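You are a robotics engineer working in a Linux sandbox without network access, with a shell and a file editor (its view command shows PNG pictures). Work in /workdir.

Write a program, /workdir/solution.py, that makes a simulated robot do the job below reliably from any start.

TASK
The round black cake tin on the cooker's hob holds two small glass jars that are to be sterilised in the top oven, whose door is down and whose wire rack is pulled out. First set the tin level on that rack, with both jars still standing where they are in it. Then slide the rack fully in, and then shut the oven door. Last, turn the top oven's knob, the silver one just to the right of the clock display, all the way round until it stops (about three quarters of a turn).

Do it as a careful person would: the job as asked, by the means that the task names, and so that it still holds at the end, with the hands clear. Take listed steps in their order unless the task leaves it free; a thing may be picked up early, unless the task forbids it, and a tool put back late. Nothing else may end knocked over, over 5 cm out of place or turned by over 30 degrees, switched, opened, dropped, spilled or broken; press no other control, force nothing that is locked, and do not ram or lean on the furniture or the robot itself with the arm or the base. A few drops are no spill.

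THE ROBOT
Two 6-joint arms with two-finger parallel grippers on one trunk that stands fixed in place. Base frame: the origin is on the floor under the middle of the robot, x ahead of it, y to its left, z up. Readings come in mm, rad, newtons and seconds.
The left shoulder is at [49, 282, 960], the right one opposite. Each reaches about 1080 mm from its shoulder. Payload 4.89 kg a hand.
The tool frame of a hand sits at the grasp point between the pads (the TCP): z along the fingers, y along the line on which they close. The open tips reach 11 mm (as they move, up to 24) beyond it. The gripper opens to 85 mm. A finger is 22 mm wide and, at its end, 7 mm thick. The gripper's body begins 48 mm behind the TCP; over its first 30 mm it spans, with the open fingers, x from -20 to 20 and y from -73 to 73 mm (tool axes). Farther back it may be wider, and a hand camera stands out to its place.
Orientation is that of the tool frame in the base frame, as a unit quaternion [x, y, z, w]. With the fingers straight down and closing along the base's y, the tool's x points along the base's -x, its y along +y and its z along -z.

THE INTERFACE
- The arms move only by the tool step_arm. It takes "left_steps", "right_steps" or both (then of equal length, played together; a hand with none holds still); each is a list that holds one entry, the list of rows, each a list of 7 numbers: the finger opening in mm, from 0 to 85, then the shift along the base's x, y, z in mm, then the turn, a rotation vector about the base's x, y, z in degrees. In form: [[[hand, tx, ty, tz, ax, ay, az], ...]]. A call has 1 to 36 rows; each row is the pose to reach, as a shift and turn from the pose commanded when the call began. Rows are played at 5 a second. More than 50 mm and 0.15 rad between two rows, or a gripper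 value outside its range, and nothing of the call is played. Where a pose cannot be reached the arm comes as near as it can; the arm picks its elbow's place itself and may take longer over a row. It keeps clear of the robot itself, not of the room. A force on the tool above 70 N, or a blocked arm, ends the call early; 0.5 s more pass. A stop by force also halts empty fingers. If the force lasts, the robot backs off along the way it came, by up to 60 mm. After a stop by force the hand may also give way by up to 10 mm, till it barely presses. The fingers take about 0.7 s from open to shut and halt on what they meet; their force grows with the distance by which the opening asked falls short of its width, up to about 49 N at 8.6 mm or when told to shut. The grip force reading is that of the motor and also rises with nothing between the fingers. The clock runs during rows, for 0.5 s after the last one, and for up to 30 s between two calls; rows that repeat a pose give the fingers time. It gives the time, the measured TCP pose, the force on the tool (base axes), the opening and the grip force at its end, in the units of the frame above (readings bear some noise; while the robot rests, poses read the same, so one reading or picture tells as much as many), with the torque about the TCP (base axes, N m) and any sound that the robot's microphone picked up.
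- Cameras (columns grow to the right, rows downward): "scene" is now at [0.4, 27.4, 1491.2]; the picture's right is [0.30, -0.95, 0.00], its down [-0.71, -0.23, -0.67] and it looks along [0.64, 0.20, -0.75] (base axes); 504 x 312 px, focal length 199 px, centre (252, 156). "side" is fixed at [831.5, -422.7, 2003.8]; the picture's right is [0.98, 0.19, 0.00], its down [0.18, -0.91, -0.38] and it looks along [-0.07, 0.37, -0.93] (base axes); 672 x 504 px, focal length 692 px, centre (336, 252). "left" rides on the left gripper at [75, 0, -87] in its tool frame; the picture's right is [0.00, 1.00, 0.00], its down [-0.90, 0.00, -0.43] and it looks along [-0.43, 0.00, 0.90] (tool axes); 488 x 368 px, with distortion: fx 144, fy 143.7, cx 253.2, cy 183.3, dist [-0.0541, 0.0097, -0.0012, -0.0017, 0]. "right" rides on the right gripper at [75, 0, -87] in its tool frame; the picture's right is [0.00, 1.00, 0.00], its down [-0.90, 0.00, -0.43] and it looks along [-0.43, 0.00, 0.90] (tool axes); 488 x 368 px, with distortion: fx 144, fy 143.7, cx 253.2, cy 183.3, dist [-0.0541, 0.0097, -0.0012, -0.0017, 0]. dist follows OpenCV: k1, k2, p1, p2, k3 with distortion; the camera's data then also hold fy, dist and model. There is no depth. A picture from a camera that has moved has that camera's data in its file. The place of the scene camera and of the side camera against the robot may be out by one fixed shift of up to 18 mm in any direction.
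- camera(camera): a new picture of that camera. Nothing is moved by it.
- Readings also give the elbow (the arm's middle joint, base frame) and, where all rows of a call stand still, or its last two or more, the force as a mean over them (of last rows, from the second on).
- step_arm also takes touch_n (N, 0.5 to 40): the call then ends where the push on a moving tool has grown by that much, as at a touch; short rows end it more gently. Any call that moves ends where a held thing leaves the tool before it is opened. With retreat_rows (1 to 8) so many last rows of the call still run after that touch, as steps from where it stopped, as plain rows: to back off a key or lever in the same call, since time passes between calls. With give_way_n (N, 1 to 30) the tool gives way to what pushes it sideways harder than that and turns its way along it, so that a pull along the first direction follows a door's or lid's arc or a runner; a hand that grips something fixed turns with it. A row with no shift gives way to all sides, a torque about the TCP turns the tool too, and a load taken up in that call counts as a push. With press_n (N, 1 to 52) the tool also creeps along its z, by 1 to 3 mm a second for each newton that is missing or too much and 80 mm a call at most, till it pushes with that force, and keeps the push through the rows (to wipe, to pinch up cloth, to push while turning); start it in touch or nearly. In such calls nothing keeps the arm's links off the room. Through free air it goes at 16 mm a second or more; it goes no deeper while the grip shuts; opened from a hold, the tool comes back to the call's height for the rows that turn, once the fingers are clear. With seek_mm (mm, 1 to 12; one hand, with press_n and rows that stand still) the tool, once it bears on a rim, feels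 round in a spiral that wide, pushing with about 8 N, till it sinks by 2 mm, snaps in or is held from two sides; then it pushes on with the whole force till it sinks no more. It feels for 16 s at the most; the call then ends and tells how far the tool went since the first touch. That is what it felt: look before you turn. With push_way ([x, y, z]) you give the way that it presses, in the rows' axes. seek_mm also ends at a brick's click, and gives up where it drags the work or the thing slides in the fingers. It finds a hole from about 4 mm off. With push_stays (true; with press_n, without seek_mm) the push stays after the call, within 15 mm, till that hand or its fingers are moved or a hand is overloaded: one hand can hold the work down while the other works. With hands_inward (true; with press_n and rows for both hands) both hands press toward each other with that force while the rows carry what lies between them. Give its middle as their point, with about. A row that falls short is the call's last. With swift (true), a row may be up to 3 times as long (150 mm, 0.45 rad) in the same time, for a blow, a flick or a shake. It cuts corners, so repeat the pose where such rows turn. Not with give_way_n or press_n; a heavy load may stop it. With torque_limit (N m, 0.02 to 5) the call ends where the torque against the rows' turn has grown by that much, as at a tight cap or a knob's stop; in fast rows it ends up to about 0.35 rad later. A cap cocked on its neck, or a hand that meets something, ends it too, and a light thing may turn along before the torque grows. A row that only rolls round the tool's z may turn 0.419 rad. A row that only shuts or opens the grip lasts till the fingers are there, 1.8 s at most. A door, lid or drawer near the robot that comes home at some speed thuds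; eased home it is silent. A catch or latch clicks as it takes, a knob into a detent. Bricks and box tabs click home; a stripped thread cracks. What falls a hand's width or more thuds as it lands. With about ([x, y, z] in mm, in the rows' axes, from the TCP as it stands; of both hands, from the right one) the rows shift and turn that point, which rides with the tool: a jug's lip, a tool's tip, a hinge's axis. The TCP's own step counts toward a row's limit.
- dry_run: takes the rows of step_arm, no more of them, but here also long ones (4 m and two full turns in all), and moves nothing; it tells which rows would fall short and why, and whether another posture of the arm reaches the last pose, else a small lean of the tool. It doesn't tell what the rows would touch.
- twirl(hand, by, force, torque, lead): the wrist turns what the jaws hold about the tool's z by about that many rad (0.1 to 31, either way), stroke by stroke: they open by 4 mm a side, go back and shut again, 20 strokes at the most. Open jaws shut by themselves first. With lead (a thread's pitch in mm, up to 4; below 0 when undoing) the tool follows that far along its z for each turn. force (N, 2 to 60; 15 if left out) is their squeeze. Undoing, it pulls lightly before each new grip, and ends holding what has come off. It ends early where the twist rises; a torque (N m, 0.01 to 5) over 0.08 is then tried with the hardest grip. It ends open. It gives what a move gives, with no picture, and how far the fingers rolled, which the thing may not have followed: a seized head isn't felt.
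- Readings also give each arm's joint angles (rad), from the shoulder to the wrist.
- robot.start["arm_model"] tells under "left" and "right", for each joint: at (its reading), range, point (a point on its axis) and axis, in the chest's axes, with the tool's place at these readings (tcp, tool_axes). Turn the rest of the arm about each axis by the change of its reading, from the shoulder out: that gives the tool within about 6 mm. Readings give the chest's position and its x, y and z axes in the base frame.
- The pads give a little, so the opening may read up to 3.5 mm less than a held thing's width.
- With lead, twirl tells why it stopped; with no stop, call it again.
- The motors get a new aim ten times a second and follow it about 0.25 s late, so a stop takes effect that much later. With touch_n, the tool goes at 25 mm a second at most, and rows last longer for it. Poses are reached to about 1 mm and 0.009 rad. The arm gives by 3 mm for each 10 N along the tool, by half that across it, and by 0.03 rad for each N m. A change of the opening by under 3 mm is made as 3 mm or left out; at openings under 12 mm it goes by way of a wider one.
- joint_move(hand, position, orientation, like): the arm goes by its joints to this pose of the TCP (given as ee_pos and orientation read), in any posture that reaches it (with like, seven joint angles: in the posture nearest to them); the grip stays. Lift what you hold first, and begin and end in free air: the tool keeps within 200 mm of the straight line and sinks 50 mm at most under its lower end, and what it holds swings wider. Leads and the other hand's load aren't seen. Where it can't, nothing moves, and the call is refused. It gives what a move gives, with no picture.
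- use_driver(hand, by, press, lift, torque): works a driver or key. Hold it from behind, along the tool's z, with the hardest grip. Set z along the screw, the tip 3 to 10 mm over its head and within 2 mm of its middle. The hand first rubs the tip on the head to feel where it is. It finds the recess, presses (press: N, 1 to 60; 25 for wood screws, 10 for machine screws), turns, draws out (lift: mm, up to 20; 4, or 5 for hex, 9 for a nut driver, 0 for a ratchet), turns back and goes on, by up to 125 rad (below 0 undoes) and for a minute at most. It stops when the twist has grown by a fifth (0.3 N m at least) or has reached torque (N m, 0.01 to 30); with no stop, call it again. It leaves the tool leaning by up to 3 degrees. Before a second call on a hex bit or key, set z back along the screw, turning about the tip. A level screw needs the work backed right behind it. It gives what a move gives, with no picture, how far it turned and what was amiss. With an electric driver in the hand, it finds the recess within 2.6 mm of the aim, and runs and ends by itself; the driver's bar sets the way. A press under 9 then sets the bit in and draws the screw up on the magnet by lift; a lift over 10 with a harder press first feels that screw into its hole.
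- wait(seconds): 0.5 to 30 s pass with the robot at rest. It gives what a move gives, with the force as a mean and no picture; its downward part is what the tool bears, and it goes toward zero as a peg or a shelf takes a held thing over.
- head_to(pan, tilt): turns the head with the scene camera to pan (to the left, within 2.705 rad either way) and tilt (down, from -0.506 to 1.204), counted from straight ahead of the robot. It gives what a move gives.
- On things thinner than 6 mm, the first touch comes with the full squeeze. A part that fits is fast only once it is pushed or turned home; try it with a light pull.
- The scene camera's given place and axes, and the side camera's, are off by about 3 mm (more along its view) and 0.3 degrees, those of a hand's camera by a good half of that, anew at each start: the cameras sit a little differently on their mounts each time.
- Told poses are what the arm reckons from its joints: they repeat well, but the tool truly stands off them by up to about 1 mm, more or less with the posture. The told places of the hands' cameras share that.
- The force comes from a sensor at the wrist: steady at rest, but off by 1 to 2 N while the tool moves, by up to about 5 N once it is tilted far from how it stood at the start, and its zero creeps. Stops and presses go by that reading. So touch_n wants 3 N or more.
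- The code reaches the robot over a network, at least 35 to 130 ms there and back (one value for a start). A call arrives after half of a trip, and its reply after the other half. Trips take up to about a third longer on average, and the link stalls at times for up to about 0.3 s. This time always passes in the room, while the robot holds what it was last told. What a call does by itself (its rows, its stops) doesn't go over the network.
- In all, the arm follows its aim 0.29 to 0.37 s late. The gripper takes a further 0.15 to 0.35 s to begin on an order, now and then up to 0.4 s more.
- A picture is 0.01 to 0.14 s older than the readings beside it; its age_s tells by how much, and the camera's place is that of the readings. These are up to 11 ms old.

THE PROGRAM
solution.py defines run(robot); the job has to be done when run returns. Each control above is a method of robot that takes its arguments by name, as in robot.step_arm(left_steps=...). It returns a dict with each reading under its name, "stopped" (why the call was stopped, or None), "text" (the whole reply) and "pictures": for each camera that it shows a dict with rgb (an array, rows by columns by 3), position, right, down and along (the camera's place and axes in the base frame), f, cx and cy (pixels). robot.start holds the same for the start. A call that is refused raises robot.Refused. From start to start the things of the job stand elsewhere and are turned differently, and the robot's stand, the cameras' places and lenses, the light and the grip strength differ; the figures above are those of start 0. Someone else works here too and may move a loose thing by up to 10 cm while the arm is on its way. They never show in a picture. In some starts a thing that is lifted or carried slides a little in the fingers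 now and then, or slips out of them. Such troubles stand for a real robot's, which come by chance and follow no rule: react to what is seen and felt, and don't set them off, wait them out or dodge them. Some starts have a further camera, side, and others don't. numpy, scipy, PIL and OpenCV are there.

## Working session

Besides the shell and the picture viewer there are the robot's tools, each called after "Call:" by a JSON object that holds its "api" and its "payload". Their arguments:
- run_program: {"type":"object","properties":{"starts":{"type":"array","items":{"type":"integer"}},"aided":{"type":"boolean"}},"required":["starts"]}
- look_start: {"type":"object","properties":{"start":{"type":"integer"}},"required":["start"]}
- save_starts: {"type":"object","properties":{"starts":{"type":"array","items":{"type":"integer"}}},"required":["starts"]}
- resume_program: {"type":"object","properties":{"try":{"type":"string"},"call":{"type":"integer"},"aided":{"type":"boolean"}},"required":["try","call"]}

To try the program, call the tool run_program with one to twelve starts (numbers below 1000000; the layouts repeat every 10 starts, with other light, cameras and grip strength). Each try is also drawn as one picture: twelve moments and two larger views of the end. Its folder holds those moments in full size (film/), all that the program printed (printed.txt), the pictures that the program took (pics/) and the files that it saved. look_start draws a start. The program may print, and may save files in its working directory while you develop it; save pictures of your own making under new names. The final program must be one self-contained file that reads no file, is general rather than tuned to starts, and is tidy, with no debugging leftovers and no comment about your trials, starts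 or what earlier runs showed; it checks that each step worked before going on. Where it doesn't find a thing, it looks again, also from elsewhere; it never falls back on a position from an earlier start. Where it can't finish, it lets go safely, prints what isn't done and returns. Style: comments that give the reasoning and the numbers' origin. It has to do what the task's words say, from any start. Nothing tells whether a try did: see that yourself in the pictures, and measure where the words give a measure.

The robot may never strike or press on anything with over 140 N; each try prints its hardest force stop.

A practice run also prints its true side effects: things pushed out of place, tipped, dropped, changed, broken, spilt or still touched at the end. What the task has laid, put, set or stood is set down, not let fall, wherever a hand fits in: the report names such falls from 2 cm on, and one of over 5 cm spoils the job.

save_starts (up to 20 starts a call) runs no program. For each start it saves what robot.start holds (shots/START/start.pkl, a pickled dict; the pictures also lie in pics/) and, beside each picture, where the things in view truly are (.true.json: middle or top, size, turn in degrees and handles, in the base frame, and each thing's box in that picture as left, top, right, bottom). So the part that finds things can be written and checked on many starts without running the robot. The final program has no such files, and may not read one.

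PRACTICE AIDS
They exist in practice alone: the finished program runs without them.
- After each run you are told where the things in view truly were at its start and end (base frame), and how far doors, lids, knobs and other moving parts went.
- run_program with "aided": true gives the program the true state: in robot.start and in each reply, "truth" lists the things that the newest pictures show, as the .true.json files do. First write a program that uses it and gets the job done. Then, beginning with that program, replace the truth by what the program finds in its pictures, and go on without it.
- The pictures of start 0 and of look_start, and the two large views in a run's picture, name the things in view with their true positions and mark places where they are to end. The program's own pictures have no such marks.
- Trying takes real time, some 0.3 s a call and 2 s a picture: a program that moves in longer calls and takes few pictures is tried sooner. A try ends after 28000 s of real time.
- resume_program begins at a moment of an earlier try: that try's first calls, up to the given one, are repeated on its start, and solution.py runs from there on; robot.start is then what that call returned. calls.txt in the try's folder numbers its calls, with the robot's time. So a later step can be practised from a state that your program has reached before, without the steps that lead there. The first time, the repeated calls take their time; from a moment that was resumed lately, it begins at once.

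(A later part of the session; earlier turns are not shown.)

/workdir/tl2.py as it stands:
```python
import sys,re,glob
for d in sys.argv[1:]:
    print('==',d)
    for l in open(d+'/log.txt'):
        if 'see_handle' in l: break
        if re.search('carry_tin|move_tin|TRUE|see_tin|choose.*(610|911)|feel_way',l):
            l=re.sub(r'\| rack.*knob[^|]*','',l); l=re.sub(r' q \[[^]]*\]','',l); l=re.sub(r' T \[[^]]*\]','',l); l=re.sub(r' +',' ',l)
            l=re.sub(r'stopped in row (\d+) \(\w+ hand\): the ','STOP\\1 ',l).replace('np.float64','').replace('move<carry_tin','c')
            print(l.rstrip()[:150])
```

```bash
cd /workdir && ls && ls runs | tail -30 && python tl2.py runs/016_start0 runs/016_start3 runs/016_start2 runs/016_start12
```

```text
build.sh
data.py
e1.py
e2.py
ex1.py
ex2.py
ex3.py
ex4.py
final.py
kin.py
lib0.py
log.txt
mont.py
off2.py
offl.py
old
p1.py
p2.py
p3.py
pics
plan0.py
q1.py
runs
shots
sim.py
solution.py
src
start0
summ.py
t1.py
t2.py
tl.py
tl2.py
tv1.py
tv10.py
tv2.py
tv3.py
tv4.py
tv5.py
tv6.py
tv7.py
tv8.py
tv9.py
v
vis.py
005_start1
006_start1
007_start1
008_start1
009_start1
010_start0
010_start2
010_start3
010_start8
011_start0
012_start10
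012_start11
012_start12
012_start13
012_start20
012_start4
012_start5
012_start7
012_start8
012_start9
013_start10
014_start0
014_start1
014_start2
014_start3
015_start3
016_start0
016_start12
016_start2
016_start3
== runs/016_start0
 TRUE tin [142, -98, 948] tilt=0 | jar [142, -66, 949] tilt=0 | jar [142, -130, 949] tilt=0
 TRUE tin [144, -91, 948] tilt=0 | jar [144, -58, 949] tilt=0 | jar [144, -123, 949] tilt=0
 see_tin [139.1 -83. 911. ] cpu 0.6
 choose ('left', False, ((120, -1, (30, 27, 2)), (-50, 0, 610, 20)), 28.7) 918 cpu 2.3
 TRUE tin [144, -91, 948] tilt=0 | jar [144, -58, 949] tilt=0 | jar [144, -123, 949] tilt=0
 see_tin [141.6 -89.1 911. ] cpu 0.2
move<feel_way_to l 2 t 29.1 p [53.4, -21.4, 1032.3] F [-0.3, 0.3, 0.5] o 26.5
move<feel_way_to l 18 t 33.4 p [92.2, -3.6, 959.8] F [0.2, 0.1, 1.1] o 26.5
set_grip<move_tin l 2 t 35.2 p [92.4, -3.6, 959.8] F [0.9, 0.1, 0.9] o 7.6
c l 2 t 36.7 p [90.7, -2.3, 973.7] F [0.1, -0.0, -4.7] o 7.6
c l 3 t 39.2 p [92.5, -2.9, 988.4] F [0.1, 0.1, -5.3] o 7.6
c l 18 t 50.3 p [-151.6, 62.8, 989.6] F [0.6, 0.5, -4.9] o 7.6
c l 7 t 52.4 p [-240.6, 64.3, 989.2] F [0.0, 0.0, -5.3] o 7.6
c l 17 t 56.6 p [-241.5, 63.4, 747.8] F [-0.1, 0.0, -4.7] o 7.6
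c l 5 t 60.0 p [-240.8, 64.1, 687.9] F [0.5, 0.2, -4.8] o 7.6
c l 9 t 65.5 p [-126.3, 64.6, 688.3] F [-0.3, -0.3, -5.3] o 7.6
c l 17 t 69.0 p [-126.5, 63.9, 659.5] F [-0.6, 0.3, -3.1] o 7.6 ['STOP15 force on the tool changed by as muc']
c l 2 t 70.2 p [-126.3, 63.7, 659.0] F [-1.1, -0.3, -0.3] o 7.1
c l 2 t 71.3 p [-126.6, 62.9, 658.8] F [-0.6, 2.2, 6.9] o 7.1
set_grip<move_tin l 2 t 74.6 p [-126.7, 63.3, 658.9] F [-0.6, 0.4, 0.7] o 26.0
 TRUE tin [-53, -1, 647] tilt=0 | jar [-63, 30, 648] tilt=0 | jar [-43, -31, 648] tilt=0
 see_tin [-53.2 0.8 610. ] cpu 0.2
 TRUE tin [-53, -1, 647] tilt=0 | jar [-63, 30, 648] tilt=0 | jar [-43, -31, 648] tilt=0
== runs/016_start3
 TRUE tin [130, -98, 948] tilt=0 | jar [130, -66, 949] tilt=0 | jar [130, -130, 949] tilt=0
 TRUE tin [138, -94, 948] tilt=0 | jar [138, -62, 949] tilt=0 | jar [137, -126, 949] tilt=0
 see_tin [139.1 -94.1 911. ] cpu 0.5
 choose ('right', False, ((180, -1, (20, 29, 2)), (-25, 0, 610, 0)), 33.2) 2673 cpu 0.5
 TRUE tin [138, -94, 948] tilt=0 | jar [137, -126, 949] tilt=0 | jar [138, -62, 949] tilt=0
 see_tin [138.1 -97.5 911. ] cpu 0.2
move<feel_way_to r 2 t 55.4 p [35.4, -126.3, 1037.1] F [1.2, -0.0, 0.5] o 26.5
move<feel_way_to r 19 t 59.9 p [37.9, -97.9, 956.9] F [-0.1, 0.1, 1.0] o 26.5
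set_grip<move_tin r 2 t 61.5 p [38.7, -97.6, 957.2] F [0.8, 0.9, 0.3] o 6.5
c r 2 t 62.8 p [37.7, -97.4, 971.7] F [-0.2, 0.5, -5.0] o 6.5
c r 3 t 64.3 p [39.2, -97.4, 986.5] F [0.1, -0.3, -5.8] o 6.5
c r 17 t 74.6 p [-174.7, -1.2, 987.7] F [0.0, 0.2, -4.8] o 6.5
c r 7 t 76.6 p [-264.6, 1.0, 986.7] F [-0.3, 0.2, -4.6] o 6.5
c r 17 t 80.7 p [-264.1, -0.1, 745.8] F [0.1, -0.0, -4.8] o 6.5
c r 5 t 83.9 p [-264.8, -0.7, 686.1] F [-0.4, -0.3, -5.0] o 6.5
c r 11 t 90.3 p [-125.0, 0.4, 686.1] F [-0.2, -1.2, -5.8] o 6.5
c r 17 t 93.5 p [-124.4, 0.3, 660.1] F [0.7, -0.3, -4.2] o 6.5 ['STOP13 force on the tool changed by as mu']
c r 2 t 94.6 p [-124.7, 0.6, 658.6] F [-0.9, 0.3, -1.5] o 6.5
c r 2 t 95.6 p [-124.6, 0.5, 657.2] F [0.0, 2.1, 3.7] o 6.5
c r 2 t 96.7 p [-124.5, 0.5, 657.2] F [-1.2, 1.9, 9.6] o 6.5
set_grip<move_tin r 2 t 99.2 p [-125.0, 1.0, 657.2] F [0.0, 0.5, 0.5] o 25.9
 TRUE tin [-27, 0, 647] tilt=0 | jar [-29, -31, 648] tilt=0 | jar [-26, 33, 648] tilt=0
 see_tin [-27.5 -3.6 610. ] cpu 0.2
 TRUE tin [-27, 0, 647] tilt=0 | jar [-29, -31, 648] tilt=0 | jar [-26, 33, 648] tilt=0
== runs/016_start2
 TRUE tin [229, -126, 948] tilt=0
 TRUE tin [224, -143, 948] tilt=0
 see_tin [ 220. -133.6 911. ] cpu 0.6
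 choose ('left', False, ((135, 1, (20, 29, 2)), (100, (-33.58123647267661), 911, 0)), 31.0) 124 cpu 0.0
 TRUE tin [224, -143, 948] tilt=0 | jar [225, -111, 949] tilt=0 | jar [223, -176, 949] tilt=0
 see_tin [ 224.8 -142.6 911. ] cpu 0.2
move<feel_way_to l 2 t 25.8 p [173.7, -49.4, 1036.7] F [0.2, 0.6, 0.4] o 25.7
move<feel_way_to l 19 t 30.3 p [154.0, -72.7, 957.1] F [0.9, 0.3, 0.6] o 25.7
set_grip<move_tin l 2 t 31.8 p [154.2, -73.1, 957.3] F [-1.2, -0.3, 0.7] o 5.6
c l 12 t 34.9 p [29.8, 37.7, 957.4] F [1.6, -0.8, -0.1] o 5.6
c l 5 t 36.0 p [29.8, 37.6, 957.2] F [0.2, -0.2, 1.3] o 5.6 ['STOP2 force on the tool changed by as much']
c l 2 t 37.1 p [29.8, 37.3, 957.2] F [-0.8, 1.9, 5.7] o 5.6
set_grip<move_tin l 2 t 39.0 p [29.8, 37.4, 957.1] F [0.7, 0.3, 1.1] o 26.0
 TRUE tin [99, -31, 948] tilt=0 | jar [99, 1, 949] tilt=0 | jar [100, -63, 949] tilt=0
 see_tin [101. -31.5 911. ] cpu 0.2
 choose ('right', False, ((195, 1, (30, 27, 2)), (0, 0, 610, 0)), 33.6) 1728 cpu 0.3
 TRUE tin [99, -31, 948] tilt=0 | jar [99, 1, 949] tilt=0 | jar [100, -63, 949] tilt=0
 see_tin [ 98.5 -31.8 911. ] cpu 0.2
move<feel_way_to r 2 t 57.8 p [-10.2, -17.3, 1031.9] F [-0.4, -0.6, 0.3] o 26.4
move<feel_way_to r 18 t 62.1 p [1.3, -57.9, 959.9] F [-0.1, 0.0, 1.2] o 26.4
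set_grip<move_tin r 2 t 63.8 p [1.3, -57.8, 960.4] F [-1.8, -0.3, 1.6] o 6.5
c r 2 t 65.8 p [2.5, -57.2, 973.9] F [-0.2, -0.2, -6.0] o 6.8
c r 3 t 67.3 p [3.1, -57.3, 988.6] F [0.3, -0.6, -5.8] o 6.5
c r 13 t 75.3 p [-170.6, -26.4, 988.9] F [0.1, -0.6, -5.2] o 6.5
c r 7 t 77.4 p [-260.9, -25.4, 989.2] F [1.1, -0.2, -4.6] o 6.5
c r 17 t 81.5 p [-262.0, -25.9, 747.9] F [-0.2, -0.8, -5.0] o 5.3
c r 5 t 84.8 p [-260.6, -26.1, 688.1] F [-0.1, -0.7, -4.9] o 5.3
c r 16 t 87.0 p [-261.0, -25.7, 674.9] F [-0.0, -0.1, -4.5] o 5.3 ['STOP8 force on the tool changed by as muc']
c r 2 t 88.1 p [-260.8, -25.8, 673.6] F [-0.1, -0.6, -0.2] o 5.3
c r 2 t 89.2 p [-260.9, -25.6, 672.0] F [-1.2, -2.3, 2.9] o 5.3
c r 2 t 90.3 p [-261.2, -25.6, 670.3] F [-1.8, -2.6, 5.3] o 5.3
set_grip<move_tin r 2 t 93.8 p [-262.6, -26.3, 669.8] F [-0.5, -0.6, 1.0] o 26.0
 TRUE tin [-168, -2, 647] tilt=0 | jar [-169, 32, 648] tilt=0 | jar [-168, -32, 648] tilt=0
 see_tin [-168.6 -4.2 610. ] cpu 0.2
 choose ('right', False, ((165, -1, (30, 27, 2)), (0, 0, 610, 0)), 33.6) 2214 cpu 0.2
 TRUE tin [-168, -2, 647] tilt=0 | jar [-168, -32, 648] tilt=0 | jar [-169, 32, 648] tilt=0
 see_tin [-166.8 -2.6 610. ] cpu 0.2
move<feel_way_to r 2 t 111.9 p [-276.4, -17.0, 731.4] F [0.8, -0.8, 0.6] o 26.0
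move<feel_way_to r 18 t 116.2 p [-262.5, 22.9, 657.8] F [0.6, -1.1, 0.5] o 26.0
set_grip<move_tin r 2 t 117.7 p [-262.5, 23.1, 657.8] F [-0.6, 0.1, 2.7] o 6.8
c r 2 t 119.1 p [-262.8, 22.5, 673.2] F [0.9, -0.2, -5.6] o 6.8
c r 2 t 120.5 p [-263.7, 23.8, 687.7] F [0.8, -0.5, -5.5] o 7.1
c r 13 t 128.3 p [-96.1, 25.8, 687.9] F [0.1, -0.8, -5.5] o 7.1
c r 17 t 131.7 p [-96.1, 26.1, 657.9] F [0.9, -0.5, -3.9] o 6.8 ['STOP14 force on the tool changed by as mu']
c r 2 t 132.8 p [-95.9, 25.7, 657.8] F [-0.8, 1.6, 4.3] o 6.8
set_grip<move_tin r 2 t 135.2 p [-96.1, 25.4, 658.1] F [1.1, -0.8, 0.2] o 26.4
 TRUE tin [-4, -1, 647] tilt=0 | jar [-3, -30, 648] tilt=0 | jar [-3, 33, 648] tilt=0
 see_tin [ -0.9 -1.3 610. ] cpu 0.2
 TRUE tin [-4, -1, 647] tilt=0 | jar [-3, -30, 648] tilt=0 | jar [-3, 33, 648] tilt=0
== runs/016_start12
 TRUE tin [220, -149, 948] tilt=0
 TRUE tin [222, -142, 948] tilt=0
 see_tin [ 220.1 -135.3 911. ] cpu 0.6
 choose ('left', False, ((150, 1, (20, 29, 2)), (100, (-35.34941286657232), 911, 0)), 51.6) 120 cpu 0.0
 TRUE tin [222, -142, 948] tilt=0 | jar [223, -110, 949] tilt=0 | jar [222, -174, 949] tilt=0
 see_tin [ 221.1 -143.5 911. ] cpu 0.2
move<feel_way_to l 2 t 26.3 p [147.3, -67.2, 1036.3] F [1.2, 1.1, -0.6] o 26.5
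move<feel_way_to l 18 t 30.6 p [134.4, -94.2, 957.7] F [1.5, 1.2, 0.0] o 26.5
set_grip<move_tin l 2 t 32.1 p [135.2, -94.5, 957.7] F [-0.1, 2.8, 0.8] o 4.4
c l 12 t 35.2 p [13.3, 14.4, 957.7] F [-0.3, 1.5, 5.0] o 4.4
c l 5 t 36.1 p [13.3, 14.4, 957.7] F [1.3, 0.8, 0.6] o 4.4 ['STOP2 force on the tool changed by as much']
c l 2 t 37.2 p [13.5, 14.6, 957.5] F [1.7, 1.4, 3.8] o 4.4
set_grip<move_tin l 2 t 38.7 p [13.8, 14.9, 955.5] F [0.9, 1.6, 0.2] o 26.0
 TRUE tin [99, -33, 948] tilt=0 | jar [99, 0, 949] tilt=0 | jar [98, -65, 949] tilt=0
 see_tin [ 98.2 -33.5 911. ] cpu 0.2
 choose ('right', False, ((195, 1, (30, 27, 2)), (0, 0, 610, 0)), 33.6) 1674 cpu 0.3
 TRUE tin [99, -33, 948] tilt=0 | jar [99, 0, 949] tilt=0 | jar [98, -65, 949] tilt=0
 see_tin [ 96.3 -32.8 911. ] cpu 0.2
move<feel_way_to r 2 t 57.9 p [-13.3, -18.2, 1031.8] F [0.6, -0.4, 0.5] o 25.5
move<feel_way_to r 18 t 62.2 p [0.0, -58.6, 959.4] F [-0.3, 0.0, 0.6] o 25.5
set_grip<move_tin r 2 t 63.9 p [0.2, -58.5, 959.9] F [-0.5, -0.4, -0.4] o 6.8
c r 2 t 65.4 p [-0.5, -58.4, 973.3] F [0.7, -0.1, -5.8] o 6.8
c r 3 t 67.8 p [0.5, -58.4, 989.4] F [0.5, -0.4, -5.8] o 6.8
c r 13 t 75.6 p [-170.6, -25.6, 988.9] F [0.5, -0.2, -5.7] o 6.0
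c r 13 t 83.5 p [-0.5, -59.2, 988.9] F [-0.2, 0.2, -6.0] o 6.0
c r 17 t 86.0 p [-0.7, -58.8, 971.0] F [0.8, -0.3, -4.8] o 5.7 ['STOP10 force on the tool changed by as mu']
c r 2 t 87.1 p [-0.2, -58.4, 970.4] F [-0.4, -0.8, -2.6] o 5.7
c r 2 t 88.2 p [-0.9, -58.6, 968.5] F [-0.7, -1.3, 0.6] o 5.7
c r 2 t 89.3 p [-0.2, -58.1, 967.1] F [-1.3, -1.3, 3.0] o 5.7
c r 2 t 90.4 p [-0.3, -58.5, 965.9] F [-1.1, -1.8, 6.3] o 5.7
set_grip<move_tin r 2 t 93.7 p [-1.9, -59.4, 964.3] F [-0.1, -0.1, 0.4] o 26.0
 TRUE tin [93, -34, 948] tilt=0 | jar [90, 0, 949] tilt=0 | jar [93, -66, 949] tilt=0
 see_tin [ 90.7 -34.9 911. ] cpu 0.2
 choose ('right', False, ((195, 1, (30, 27, 2)), (0, 0, 610, 0)), 33.6) 1728 cpu 0.2
 TRUE tin [93, -34, 948] tilt=0 | jar [90, 0, 949] tilt=0 | jar [93, -66, 949] tilt=0
 see_tin [ 90.4 -35.1 911. ] cpu 0.2
move<feel_way_to r 2 t 99.4 p [-19.2, -19.9, 1032.8] F [0.4, -0.2, -0.4] o 26.0
move<feel_way_to r 19 t 103.9 p [-5.4, -61.2, 958.6] F [-0.4, -0.4, -0.2] o 26.0
set_grip<move_tin r 2 t 105.5 p [-5.5, -61.9, 958.9] F [-0.0, -1.1, 1.0] o 6.5
c r 2 t 106.9 p [-7.3, -60.5, 973.5] F [0.4, 0.3, -6.1] o 6.5
c r 3 t 109.3 p [-4.4, -60.7, 989.1] F [0.4, -0.0, -5.9] o 6.5
c r 13 t 117.0 p [-170.8, -25.5, 989.8] F [0.4, 0.1, -5.5] o 6.5
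c r 7 t 119.1 p [-261.3, -25.7, 988.8] F [0.6, -0.0, -5.8] o 6.5
c r 17 t 123.2 p [-261.3, -25.8, 748.3] F [-0.1, -0.3, -5.0] o 6.5
c r 6 t 126.5 p [-261.0, -25.8, 688.2] F [-0.4, -0.2, -5.1] o 6.5
c r 12 t 134.0 p [-96.4, -25.6, 687.8] F [0.1, -0.3, -6.3] o 6.5
c r 17 t 137.6 p [-95.9, -25.5, 658.7] F [-0.4, -0.1, -3.0] o 6.5 ['STOP15 force on the tool changed by as mu']
c r 2 t 138.7 p [-95.7, -25.2, 658.3] F [-0.5, -1.1, 0.3] o 6.5
c r 2 t 139.8 p [-95.1, -24.9, 658.1] F [1.1, 1.2, 3.3] o 6.5
set_grip<move_tin r 2 t 142.6 p [-96.6, -24.9, 658.1] F [-0.1, -0.3, -0.5] o 26.0
 TRUE tin [-3, 4, 647] tilt=0 | jar [-8, 37, 648] tilt=0 | jar [-3, -28, 648] tilt=0
 see_tin [ -4. 3.1 610. ] cpu 0.2
 TRUE tin [-3, 4, 647] tilt=0 | jar [-8, 37, 648] tilt=0 | jar [-3, -28, 648] tilt=0
```

```bash
cd /workdir && cat src/c_steps.py
```

```text
# ---------------------------------------------------------------------------
# Looking for things
# ---------------------------------------------------------------------------
# Places (d, l, z) and pitches from which a hand's camera takes in the knobs with the rack, or the hob.
FRONT_VIEWS = (((-230, 0, 1020), 55), ((-280, 70, 1060), 52), ((-200, -80, 1050), 60))
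HOB_VIEWS = (((-130, -60, 1220), 48), ((-130, 120, 1220), 48), ((-90, -170, 1200), 55))
NARROW = 26     # an opening that keeps the fingers out of the view, and goes over the rim with 9 mm a side


def head_pictures(rig):
    """Pictures of the room from the head, one direction after another, with the arms out of the way."""
    for pan in (0.3, -0.4, 0.9, -1.0):
        for arm in rig.arms.values():
            arm.travel(arm.parked())
        rig.call("head_to", pan=pan, tilt=0.8)
        yield rig.picture("scene")


def hand_pictures(rig, views):
    """Pictures from a hand, one viewpoint after another, for as long as more are asked for."""
    def path(point, pitch, yaw):
        return [(rig.cooker.to_base(point), rig.cooker.tool(pitch, yaw))]

    for point, pitch in views:
        ways = [(abs(d) / 10 + abs(l) / 20 + abs(yaw) / 5, (np.add(point, (d, l, 0)), pitch, yaw))
                for d, l, yaw in itertools.product((0, -40, 30), (0, 70, -70), (0, -25, 25))]
        chosen = rig.choose(ways, path)
        if chosen:
            arm, flipped, way = chosen
            arm.go_to_work(path(*way)[0], flipped, NARROW)
            yield rig.picture(arm.side)


def find_cooker(rig):
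    """The head gives the cooker's place to about 2 cm; a hand's closer picture has to bear that out."""
    for picture in itertools.chain([rig.robot.start["pictures"]["scene"]], head_pictures(rig)):
        rough = see_cooker(picture)
        if rough is None:
            continue
        rig.cooker = rough
        for close in hand_pictures(rig, FRONT_VIEWS):
            cooker = see_cooker(close)
            if cooker and np.linalg.norm(cooker.origin - rough.origin) < 50 and cooker.inward @ rough.inward > 0.998:
                rig.cooker = cooker
                return
    raise Failed("no picture shows the cooker with its rack pulled out")


def find_tin(rig, level):
    """The foot of the tin, which stands on the hob or on the rack, as level says."""
    name, views, d, reach = ("hob", HOB_VIEWS, 250, 330) if level == HOB_Z else ("rack", FRONT_VIEWS, -50, 200)
    for picture in itertools.chain(hand_pictures(rig, views), head_pictures(rig)):
        foot = see_tin(picture, rig.cooker, np.array([d, 0, level]), reach)
        if foot is not None:
            return foot
    raise Failed(f"no picture shows the tin on the {name}")


def backed(pose, distance):
    """A pose drawn back along the fingers."""
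    point, axes = pose
    return point - distance * axes[:, 2], axes


def feel_way_to(arm, pose, standoff):
    """Lines up before a pose and goes in gently. If the fingers meet anything, it backs off and says False."""
    if arm.move(*backed(pose, standoff)) or arm.move(*pose, step=5, touch_n=5):
        arm.back_off(standoff)
        return False
    return True


# ---------------------------------------------------------------------------
# The tin. It is wider than the gripper opens, so it is pinched by its wall,
# one finger inside and one outside, with the rolled rim caught above the pads.
# A place of the tin is (d, l, z, spin): its foot, and how far it has been turned.
# ---------------------------------------------------------------------------
WALL_RADIUS = 99.5
# (tilt along the wall, depth of the TCP under the rim, lean across the wall). A tilted hand reaches farther,
# but its body would meet the rim, so it grips less deep. The lean allows for the wall's flare and curve.
DEEP_GRIPS = ((0, 30, 2), (20, 29, 2), (30, 27, 2))
FAR_GRIPS = ((40, 22, 4), (48, 17, 6), (55, 12, 9))
# The jars stand side by side along l, so the inner finger has least room within 30 degrees of that line.
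AZIMUTHS = [angle for angle in range(0, 360, 15) if abs(heading(angle)[1]) < 0.88]
LOOK_BACK = 85      # from here the fingers are clear of the rim and the camera sees most of it
HOVER = 30          # the carrying height: sagged and slid by 6 degrees, the far side hangs 21 mm lower
BRINK_D = 100       # the foremost place at which the hob bears the whole tin
EDGE_D = -75        # up to here the hob would still catch the far side of a slipping tin
OUT_D = -165        # here the tin passes the knobs with 28 mm to spare
HANGING = 4.4       # N; tin and jars weigh 5.7 N, and about half of that while one side rests on something


def rim_pose(cooker, grasp, place):
    """The hand's pose for holding the tin at a place. side says which way round the hand is."""
    azimuth, side, (tilt, depth, lean) = grasp
    radial = heading(azimuth + place[3])
    y, z = side * radial, turn(radial, side * tilt) @ -UP       # tilted so that the camera rises
    axes = turn(np.cross(UP, radial), lean) @ np.column_stack([np.cross(y, z), y, z])
    return cooker.to_base(WALL_RADIUS * radial + (TIN_HEIGHT - depth) * UP + place[:3]), cooker.axes @ axes


def tin_stages(foot, goal):
    """The places through which the tin goes to just above the goal, each with whether it is felt on the way.

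    That is so wherever it hangs close above the hob or the rack: if it slips there, it can still be saved.
    """
    d, l, z, spin = goal
    if z == HOB_Z:
        return [(goal, False)]      # drawn along the hob, not lifted
    stages = [((*foot + HOVER / 2 * UP, 0), False), ((*foot + HOVER * UP, 0), True)]
    if foot[2] == HOB_Z:
        stages += [((EDGE_D, l, HOB_Z + HOVER, spin), True), ((OUT_D, l, HOB_Z + HOVER, spin), False),
                   ((OUT_D, l, z + 3 * HOVER, spin), False), ((OUT_D, l, z + HOVER, spin), True)]
    return stages + [((d, l, z + HOVER, spin), True)]


def plan_tin(rig, foot, shunned):
    """(arm, flipped, (grasp, goal)) for the tin's next move.

    The goal is the rack's middle, or as near to it as the hand gets under the control panel. Only a
    deep grip holds the tin level, so a tin too far off for one is first drawn to the hob's front.
    """
    def path(grasp, goal):
        places = polyline([(*foot, 0), *(place for place, _ in tin_stages(foot, goal)), goal], 120)
        poses = [rim_pose(rig.cooker, grasp, place) for place in places]
        return [backed(poses[0], LOOK_BACK), *poses, backed(poses[-1], LOOK_BACK)]

    def reachable(grasp):
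        poses = [rim_pose(rig.cooker, grasp, (*foot, 0))]
        return any(arm.rate(poses, flipped, working=True) > 0 for arm in rig.arms.values() for flipped in (False, True))

    def best(grips, goals):
        grasps = filter(reachable, itertools.product(AZIMUTHS, (1, -1), grips))
        return rig.choose([(cost + grasp[2][0] / 20 + 10 * shunned.count(grasp[0]), (grasp, goal))
                           for grasp in grasps for cost, goal in goals], path, working=True)

    on_rack = [((abs(d) + abs(l)) / 12 + abs(spin) / 5, (d, l, RACK_Z, spin))
               for d, l, spin in itertools.product((0, -25, -50), (0, -70, 70), (0, -20, 20))]
    plan = best(DEEP_GRIPS, on_rack)
    if plan is None and foot[2] == HOB_Z:
        towards_robot = np.sign(rig.cooker.from_base(np.zeros(3))[1] - foot[1])
        nearer = [(cost, (BRINK_D, np.clip(foot[1] + towards_robot * shift, -170, 170), HOB_Z, 0))
                  for cost, shift in ((0, 100), (5, 50))]
        plan = best(DEEP_GRIPS + FAR_GRIPS, nearer)
    if plan is None:
        raise Failed("no hand reaches both the tin and the rack")
    return plan


def carry_tin(arm, grasp, foot, goal, unloaded):
    """Moves the gripped tin as far as it stays well in hand, and sets it down. Returns about where it stands.

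    unloaded is the upward force that the wrist read before it gripped.
    """
    cooker, stages = arm.rig.cooker, tin_stages(foot, goal)
    offset = arm.axes.T @ (cooker.to_base(foot) - arm.position)

    def load():
        return unloaded - arm.read("wrist_force")[2]

    def held():
        return arm.read("opening") > 3

    def where():
        return cooker.from_base(arm.position + arm.axes @ offset)

    opening = None
    for place, felt in stages:
        pose = rim_pose(cooker, grasp, place)
        if felt:
            # A slip takes the weight off the hand, and the rim then wedges the fingers apart.
            if arm.move(*pose, touch_n=3.5) or load() < HANGING or abs(arm.read("opening") - opening) > 0.6:
                break
        elif arm.move(*pose, step=25, ease=True):
            break
        opening = arm.read("opening") if opening is None else opening
    level = HOB_Z if where()[2] > HOB_Z - HOVER else RACK_Z
    if not held():
        if where()[2] > level + 2 * HOVER or (level == HOB_Z and where()[0] < 0):
            raise Failed("the tin fell out of the fingers")
        return np.append(where()[:2], level)
    if level == HOB_Z and where()[0] < BRINK_D - 40:
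        # So near the edge it cannot be let go, so it first goes back the way it came.
        arm.move(*rim_pose(cooker, grasp, stages[1][0]), touch_n=20)
    arm.move(arm.position - (where()[2] - level + 10) * UP, step=2.5, touch_n=4)
    # The sagging side lands first. Small steps follow till the hand presses on the tin, which so stands flat.
    for _ in range(12):
        if load() < -3:
            break
        arm.move(arm.position - 2.5 * UP)
    if where()[2] > level + 1.5 * HOVER or (level == HOB_Z and where()[0] < 20):
        raise Failed("the tin is stuck where it cannot be set down, so the hand keeps hold of it")
    return np.append(where()[:2], level)


def move_tin(rig):
    """Each round looks, grips, moves the tin as far as that goes well, lets go and looks again."""
    foot, shunned = find_tin(rig, HOB_Z), []
    for _ in range(10):
        arm, flipped, (grasp, goal) = plan_tin(rig, foot, shunned)
        arm.go_to_work(backed(rim_pose(rig.cooker, grasp, (*foot, 0)), LOOK_BACK), flipped, NARROW)
        seen = see_tin(rig.picture(arm.side), rig.cooker, foot, 130)
        if seen is None:
            shunned.append(grasp[0])
        elif np.linalg.norm(seen - foot) < 20:      # any farther off, and the grasp is planned anew
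            foot = seen
            if feel_way_to(arm, rim_pose(rig.cooker, grasp, (*foot, 0)), LOOK_BACK):
                unloaded = arm.read("wrist_force")[2]
                if 3 < arm.set_grip(0) < 14:        # the rim is 7 mm thick; a tilted pad spans its curve
                    foot = carry_tin(arm, grasp, foot, goal, unloaded)
                arm.set_grip(NARROW)
                arm.back_off(LOOK_BACK)
            else:
                shunned.append(grasp[0])
            seen = see_tin(rig.picture(arm.side), rig.cooker, foot, 130)
        foot = find_tin(rig, foot[2]) if seen is None else seen
        # It has to stand 20 mm inside the rack's front and side bars.
        if foot[2] == RACK_Z and min(foot[0] - RACK_FRONT_D, RACK_HALF_WIDTH - abs(foot[1])) > TIN_RADIUS + 20:
            return
    raise Failed("ten rounds did not get the tin onto the rack")


# ---------------------------------------------------------------------------
# The rack. The fingertips pinch its wire handle from above and push it in.
# ---------------------------------------------------------------------------
def handle_pose(cooker, d, l, first_pitch, last_pitch, roll):
    """The hand's pose with the handle at d. It flattens on the way, to get under the control panel."""
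    tool = cooker.tool(np.interp(d - HANDLE_D, (0, RACK_TRAVEL), (first_pitch, last_pitch)), 0, roll)
    # The wire lies half way along the 24 mm by which the shut tips reach beyond the TCP.
    return backed((cooker.to_base((d, l, WIRE_Z)), tool), 12)


def push_rack(rig):
    cooker = rig.cooker

    def path(*way):
        poses = [handle_pose(cooker, HANDLE_D + depth, *way) for depth in np.linspace(0, RACK_TRAVEL, 7)]
        point, axes = backed(poses[-1], 30)
        return [backed(poses[0], 50), *poses, (point, axes), (point - 120 * cooker.inward, axes)]

    def handle_d():
        """Where the fingers' middle line meets the wire's height: the grip centres the wire on that line."""
        along = arm.axes[:, 2]
        return cooker.from_base(arm.position + along * (WIRE_Z - arm.position[2]) / along[2])[0]

    ways = [((first - last) / 10 + abs(l) / 50, (l, first, last, roll))
            for l, first, last, roll in itertools.product((0, -45, 45), (50, 65, 80), (40, 50), (90, -90))]
    chosen = rig.choose(ways, path, working=True, rack_in=2 * RACK_TRAVEL)      # the rack is no obstacle here
    if chosen is None:
        raise Failed("no hand can follow the rack's handle all the way")
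    arm, flipped, way = chosen
    for standoff in (50, 70, 90):
        arm.go_to_work(backed(handle_pose(cooker, HANDLE_D, *way), standoff), flipped, 20)
        d = see_handle(rig.picture(arm.side), cooker)
        if d is not None and feel_way_to(arm, handle_pose(cooker, d, *way), 50):
            if 3 < arm.set_grip(0) < 10:        # the wire is 6 mm thick
                break
            arm.set_grip(20)
            arm.back_off(50)
    else:
        raise Failed("the hand did not get hold of the rack's handle")

    # It starts and ends gradually, so that the jars stay put, and feels its way over the last 15 mm.
    start = handle_d()
    shares = (1 - np.cos(np.linspace(0, np.pi, 36)[1:])) / 2
    jammed = arm.follow([handle_pose(cooker, start + share * (RACK_TRAVEL - 15), *way) for share in shares])
    home = False
    for push in (15, 30, 45):
        if not (jammed or home):
            stopped = arm.move(arm.position + 30 * cooker.inward, step=1, touch_n=push)
            home = stopped and handle_d() - start > RACK_TRAVEL - 4
    end = handle_d()
    cooker.rack_in = end - start
    arm.set_grip(20)
    arm.back_off(30)
    arm.move(arm.position - 120 * cooker.inward, step=25)
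    if not home:
        raise Failed(f"the rack went in by {end - start:.0f} of {RACK_TRAVEL} mm")
    # The rack's end stop tells the cooker's place along d better than any picture.
    cooker.origin += (end - HANDLE_D - RACK_TRAVEL) * cooker.inward


# ---------------------------------------------------------------------------
# The door. Its handle hangs underneath, out of reach, so the shut fingers go
# under the strip between handle and edge, raise it and press it home.
# ---------------------------------------------------------------------------
def door_pose(cooker, angle, l, first_pitch, roll):
    """The hand's pose with the fingertips' upper corner on the door's face, 15 to 11 mm from its edge."""
    pitch = np.interp(angle, (0, 90), (first_pitch, 36))
    tool = cooker.tool(pitch, 0, roll)
    radius = DOOR_LENGTH - np.interp(angle, (0, 90), (15, 11))
    # While the door lies flatter than the fingers, its edge rests on them and the tips stand off its face.
    out = DOOR_FACE + max(0, 15 * np.tan(np.radians(pitch - angle)))
    corner = cooker.to_base(turn([0, 1, 0], angle) @ (-radius, l, -out) + HINGE_Z * UP)
    return backed((corner - 11 * np.sign(tool[2, 0]) * tool[:, 0], tool), 24)       # half a finger's width


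def shut_door(rig):
    cooker = rig.cooker
    angles = np.linspace(-2, 90, 10)

    def path(*way):
        poses = [door_pose(cooker, angle, *way) for angle in angles]
        return [backed(poses[0], 60), *poses, backed(poses[-1], 70)]

    ways = [(abs(way[0]) / 100, way) for way in itertools.product((0, -110, 110, -220, 220), (25, 35), (0, 180))]
    chosen = rig.choose(ways, path, working=True, door=np.r_[2, 2, angles[1:], 90])
    if chosen is None:
        raise Failed("no hand can follow the door all the way")
    arm, flipped, way = chosen
    arc = [door_pose(cooker, angle, *way) for angle in np.linspace(-2, 85, 35)]
    arm.go_to_work(backed(arc[0], 60), flipped, 0)
    if not feel_way_to(arm, arc[0], 60):
        raise Failed("the fingers met something on their way under the door")
    jammed = arm.follow(arc)
    clicked = shut = False
    for push in (25, 45):
        if not (jammed or shut):
            arm.move(arm.position + 35 * cooker.inward, step=1.5, touch_n=push)
            clicked = clicked or "click" in rig.reply["text"]
            # The catch has to be heard, and the door has to be upright to within a degree, 4 mm.
            shut = clicked and (door_pose(cooker, 90, *way)[0] - arm.position) @ cooker.inward < 4
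    if not shut:
        # Let go here, the door could fall open, so it is led down again.
        reached = np.argmin([np.linalg.norm(point - arm.position) for point, _ in arc])
        arm.follow(arc[reached::-1])
        arm.back_off(60)
        raise Failed("the door did not latch")
    cooker.door = 90
    arm.back_off(70)


# ---------------------------------------------------------------------------
# The knob. The wrist's roll spans 350 degrees, so one grip does the whole turn.
# ---------------------------------------------------------------------------
def turn_knob(rig):
    cooker = rig.cooker

    def pose(roll, standoff, middle=(KNOB_D, OVEN_KNOB_L, KNOB_Z)):
        return backed((cooker.to_base(middle), cooker.tool(0, 0, roll)), standoff)

    def path(roll):
        # With the TCP 8 mm before the face, the tips stay clear of the panel.
        return ([pose(roll + angle, 60) for angle in range(180, -1, -45)]
                + [pose(roll + angle, 8) for angle in range(0, 301, 50)] + [pose(roll + 300, 90)])

    chosen = rig.choose([(0, (roll,)) for roll in range(0, 360, 10)], path, working=True)
    if chosen is None:
        raise Failed("no hand can turn the knob all the way")
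    arm, flipped, (roll,) = chosen
    turned = 0
    for standoff, limit in ((60, 0.3), (75, 0.5), (50, 0.8)):
        # The camera's errors turn with the hand, so they cancel over two pictures half a turn apart.
        arm.go_to_work(pose(roll + 180, standoff), flipped, 50)
        first = see_knob(rig.picture(arm.side), cooker)
        arm.roll(-180, 20)
        second = see_knob(rig.picture(arm.side), cooker)
        if first is None or second is None or not feel_way_to(arm, pose(roll, 8, (first + second) / 2), 40):
            continue
        at_stop = False
        if abs(arm.set_grip(0) - 2 * KNOB_RADIUS) < 5:
            start = arm.joints[5]
            # Quick rows would overrun the stop, so the last 25 degrees go slowly.
            quick = KNOB_TURN - 25 - turned
            stopped = (quick > 0 and arm.roll(quick, 10, torque_limit=limit)) or arm.roll(45, 2.5, torque_limit=limit)
            turned += abs(np.degrees(arm.joints[5] - start))
            at_stop = stopped and turned > KNOB_TURN - 10       # any sooner, and it was only stiff
            if at_stop:
                arm.roll(4, 2)                                  # takes up the give of the arm and the pads
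        arm.set_grip(50)
        arm.back_off(80)
        if at_stop:
            return
    raise Failed(f"the knob's stop was not felt after {turned:.0f} degrees")


def draw_back(rig):
    rig.busy.travel(rig.busy.parked())


def run(robot):
    rig = Rig(robot)
    steps = ((find_cooker, "find the cooker"), (move_tin, "set the tin on the rack"), (push_rack, "slide the rack in"),
             (shut_door, "shut the door"), (turn_knob, "turn the knob"), (draw_back, "draw the arm back"))
    for number, (step, _) in enumerate(steps):
        try:
            step(rig)
        except Failed as trouble:
            print(f"Stopped, because {trouble}. Not done: {', '.join(name for _, name in steps[number:])}.")
            return
    print("The tin is in the oven, the door is shut and the knob is at its stop.")
```

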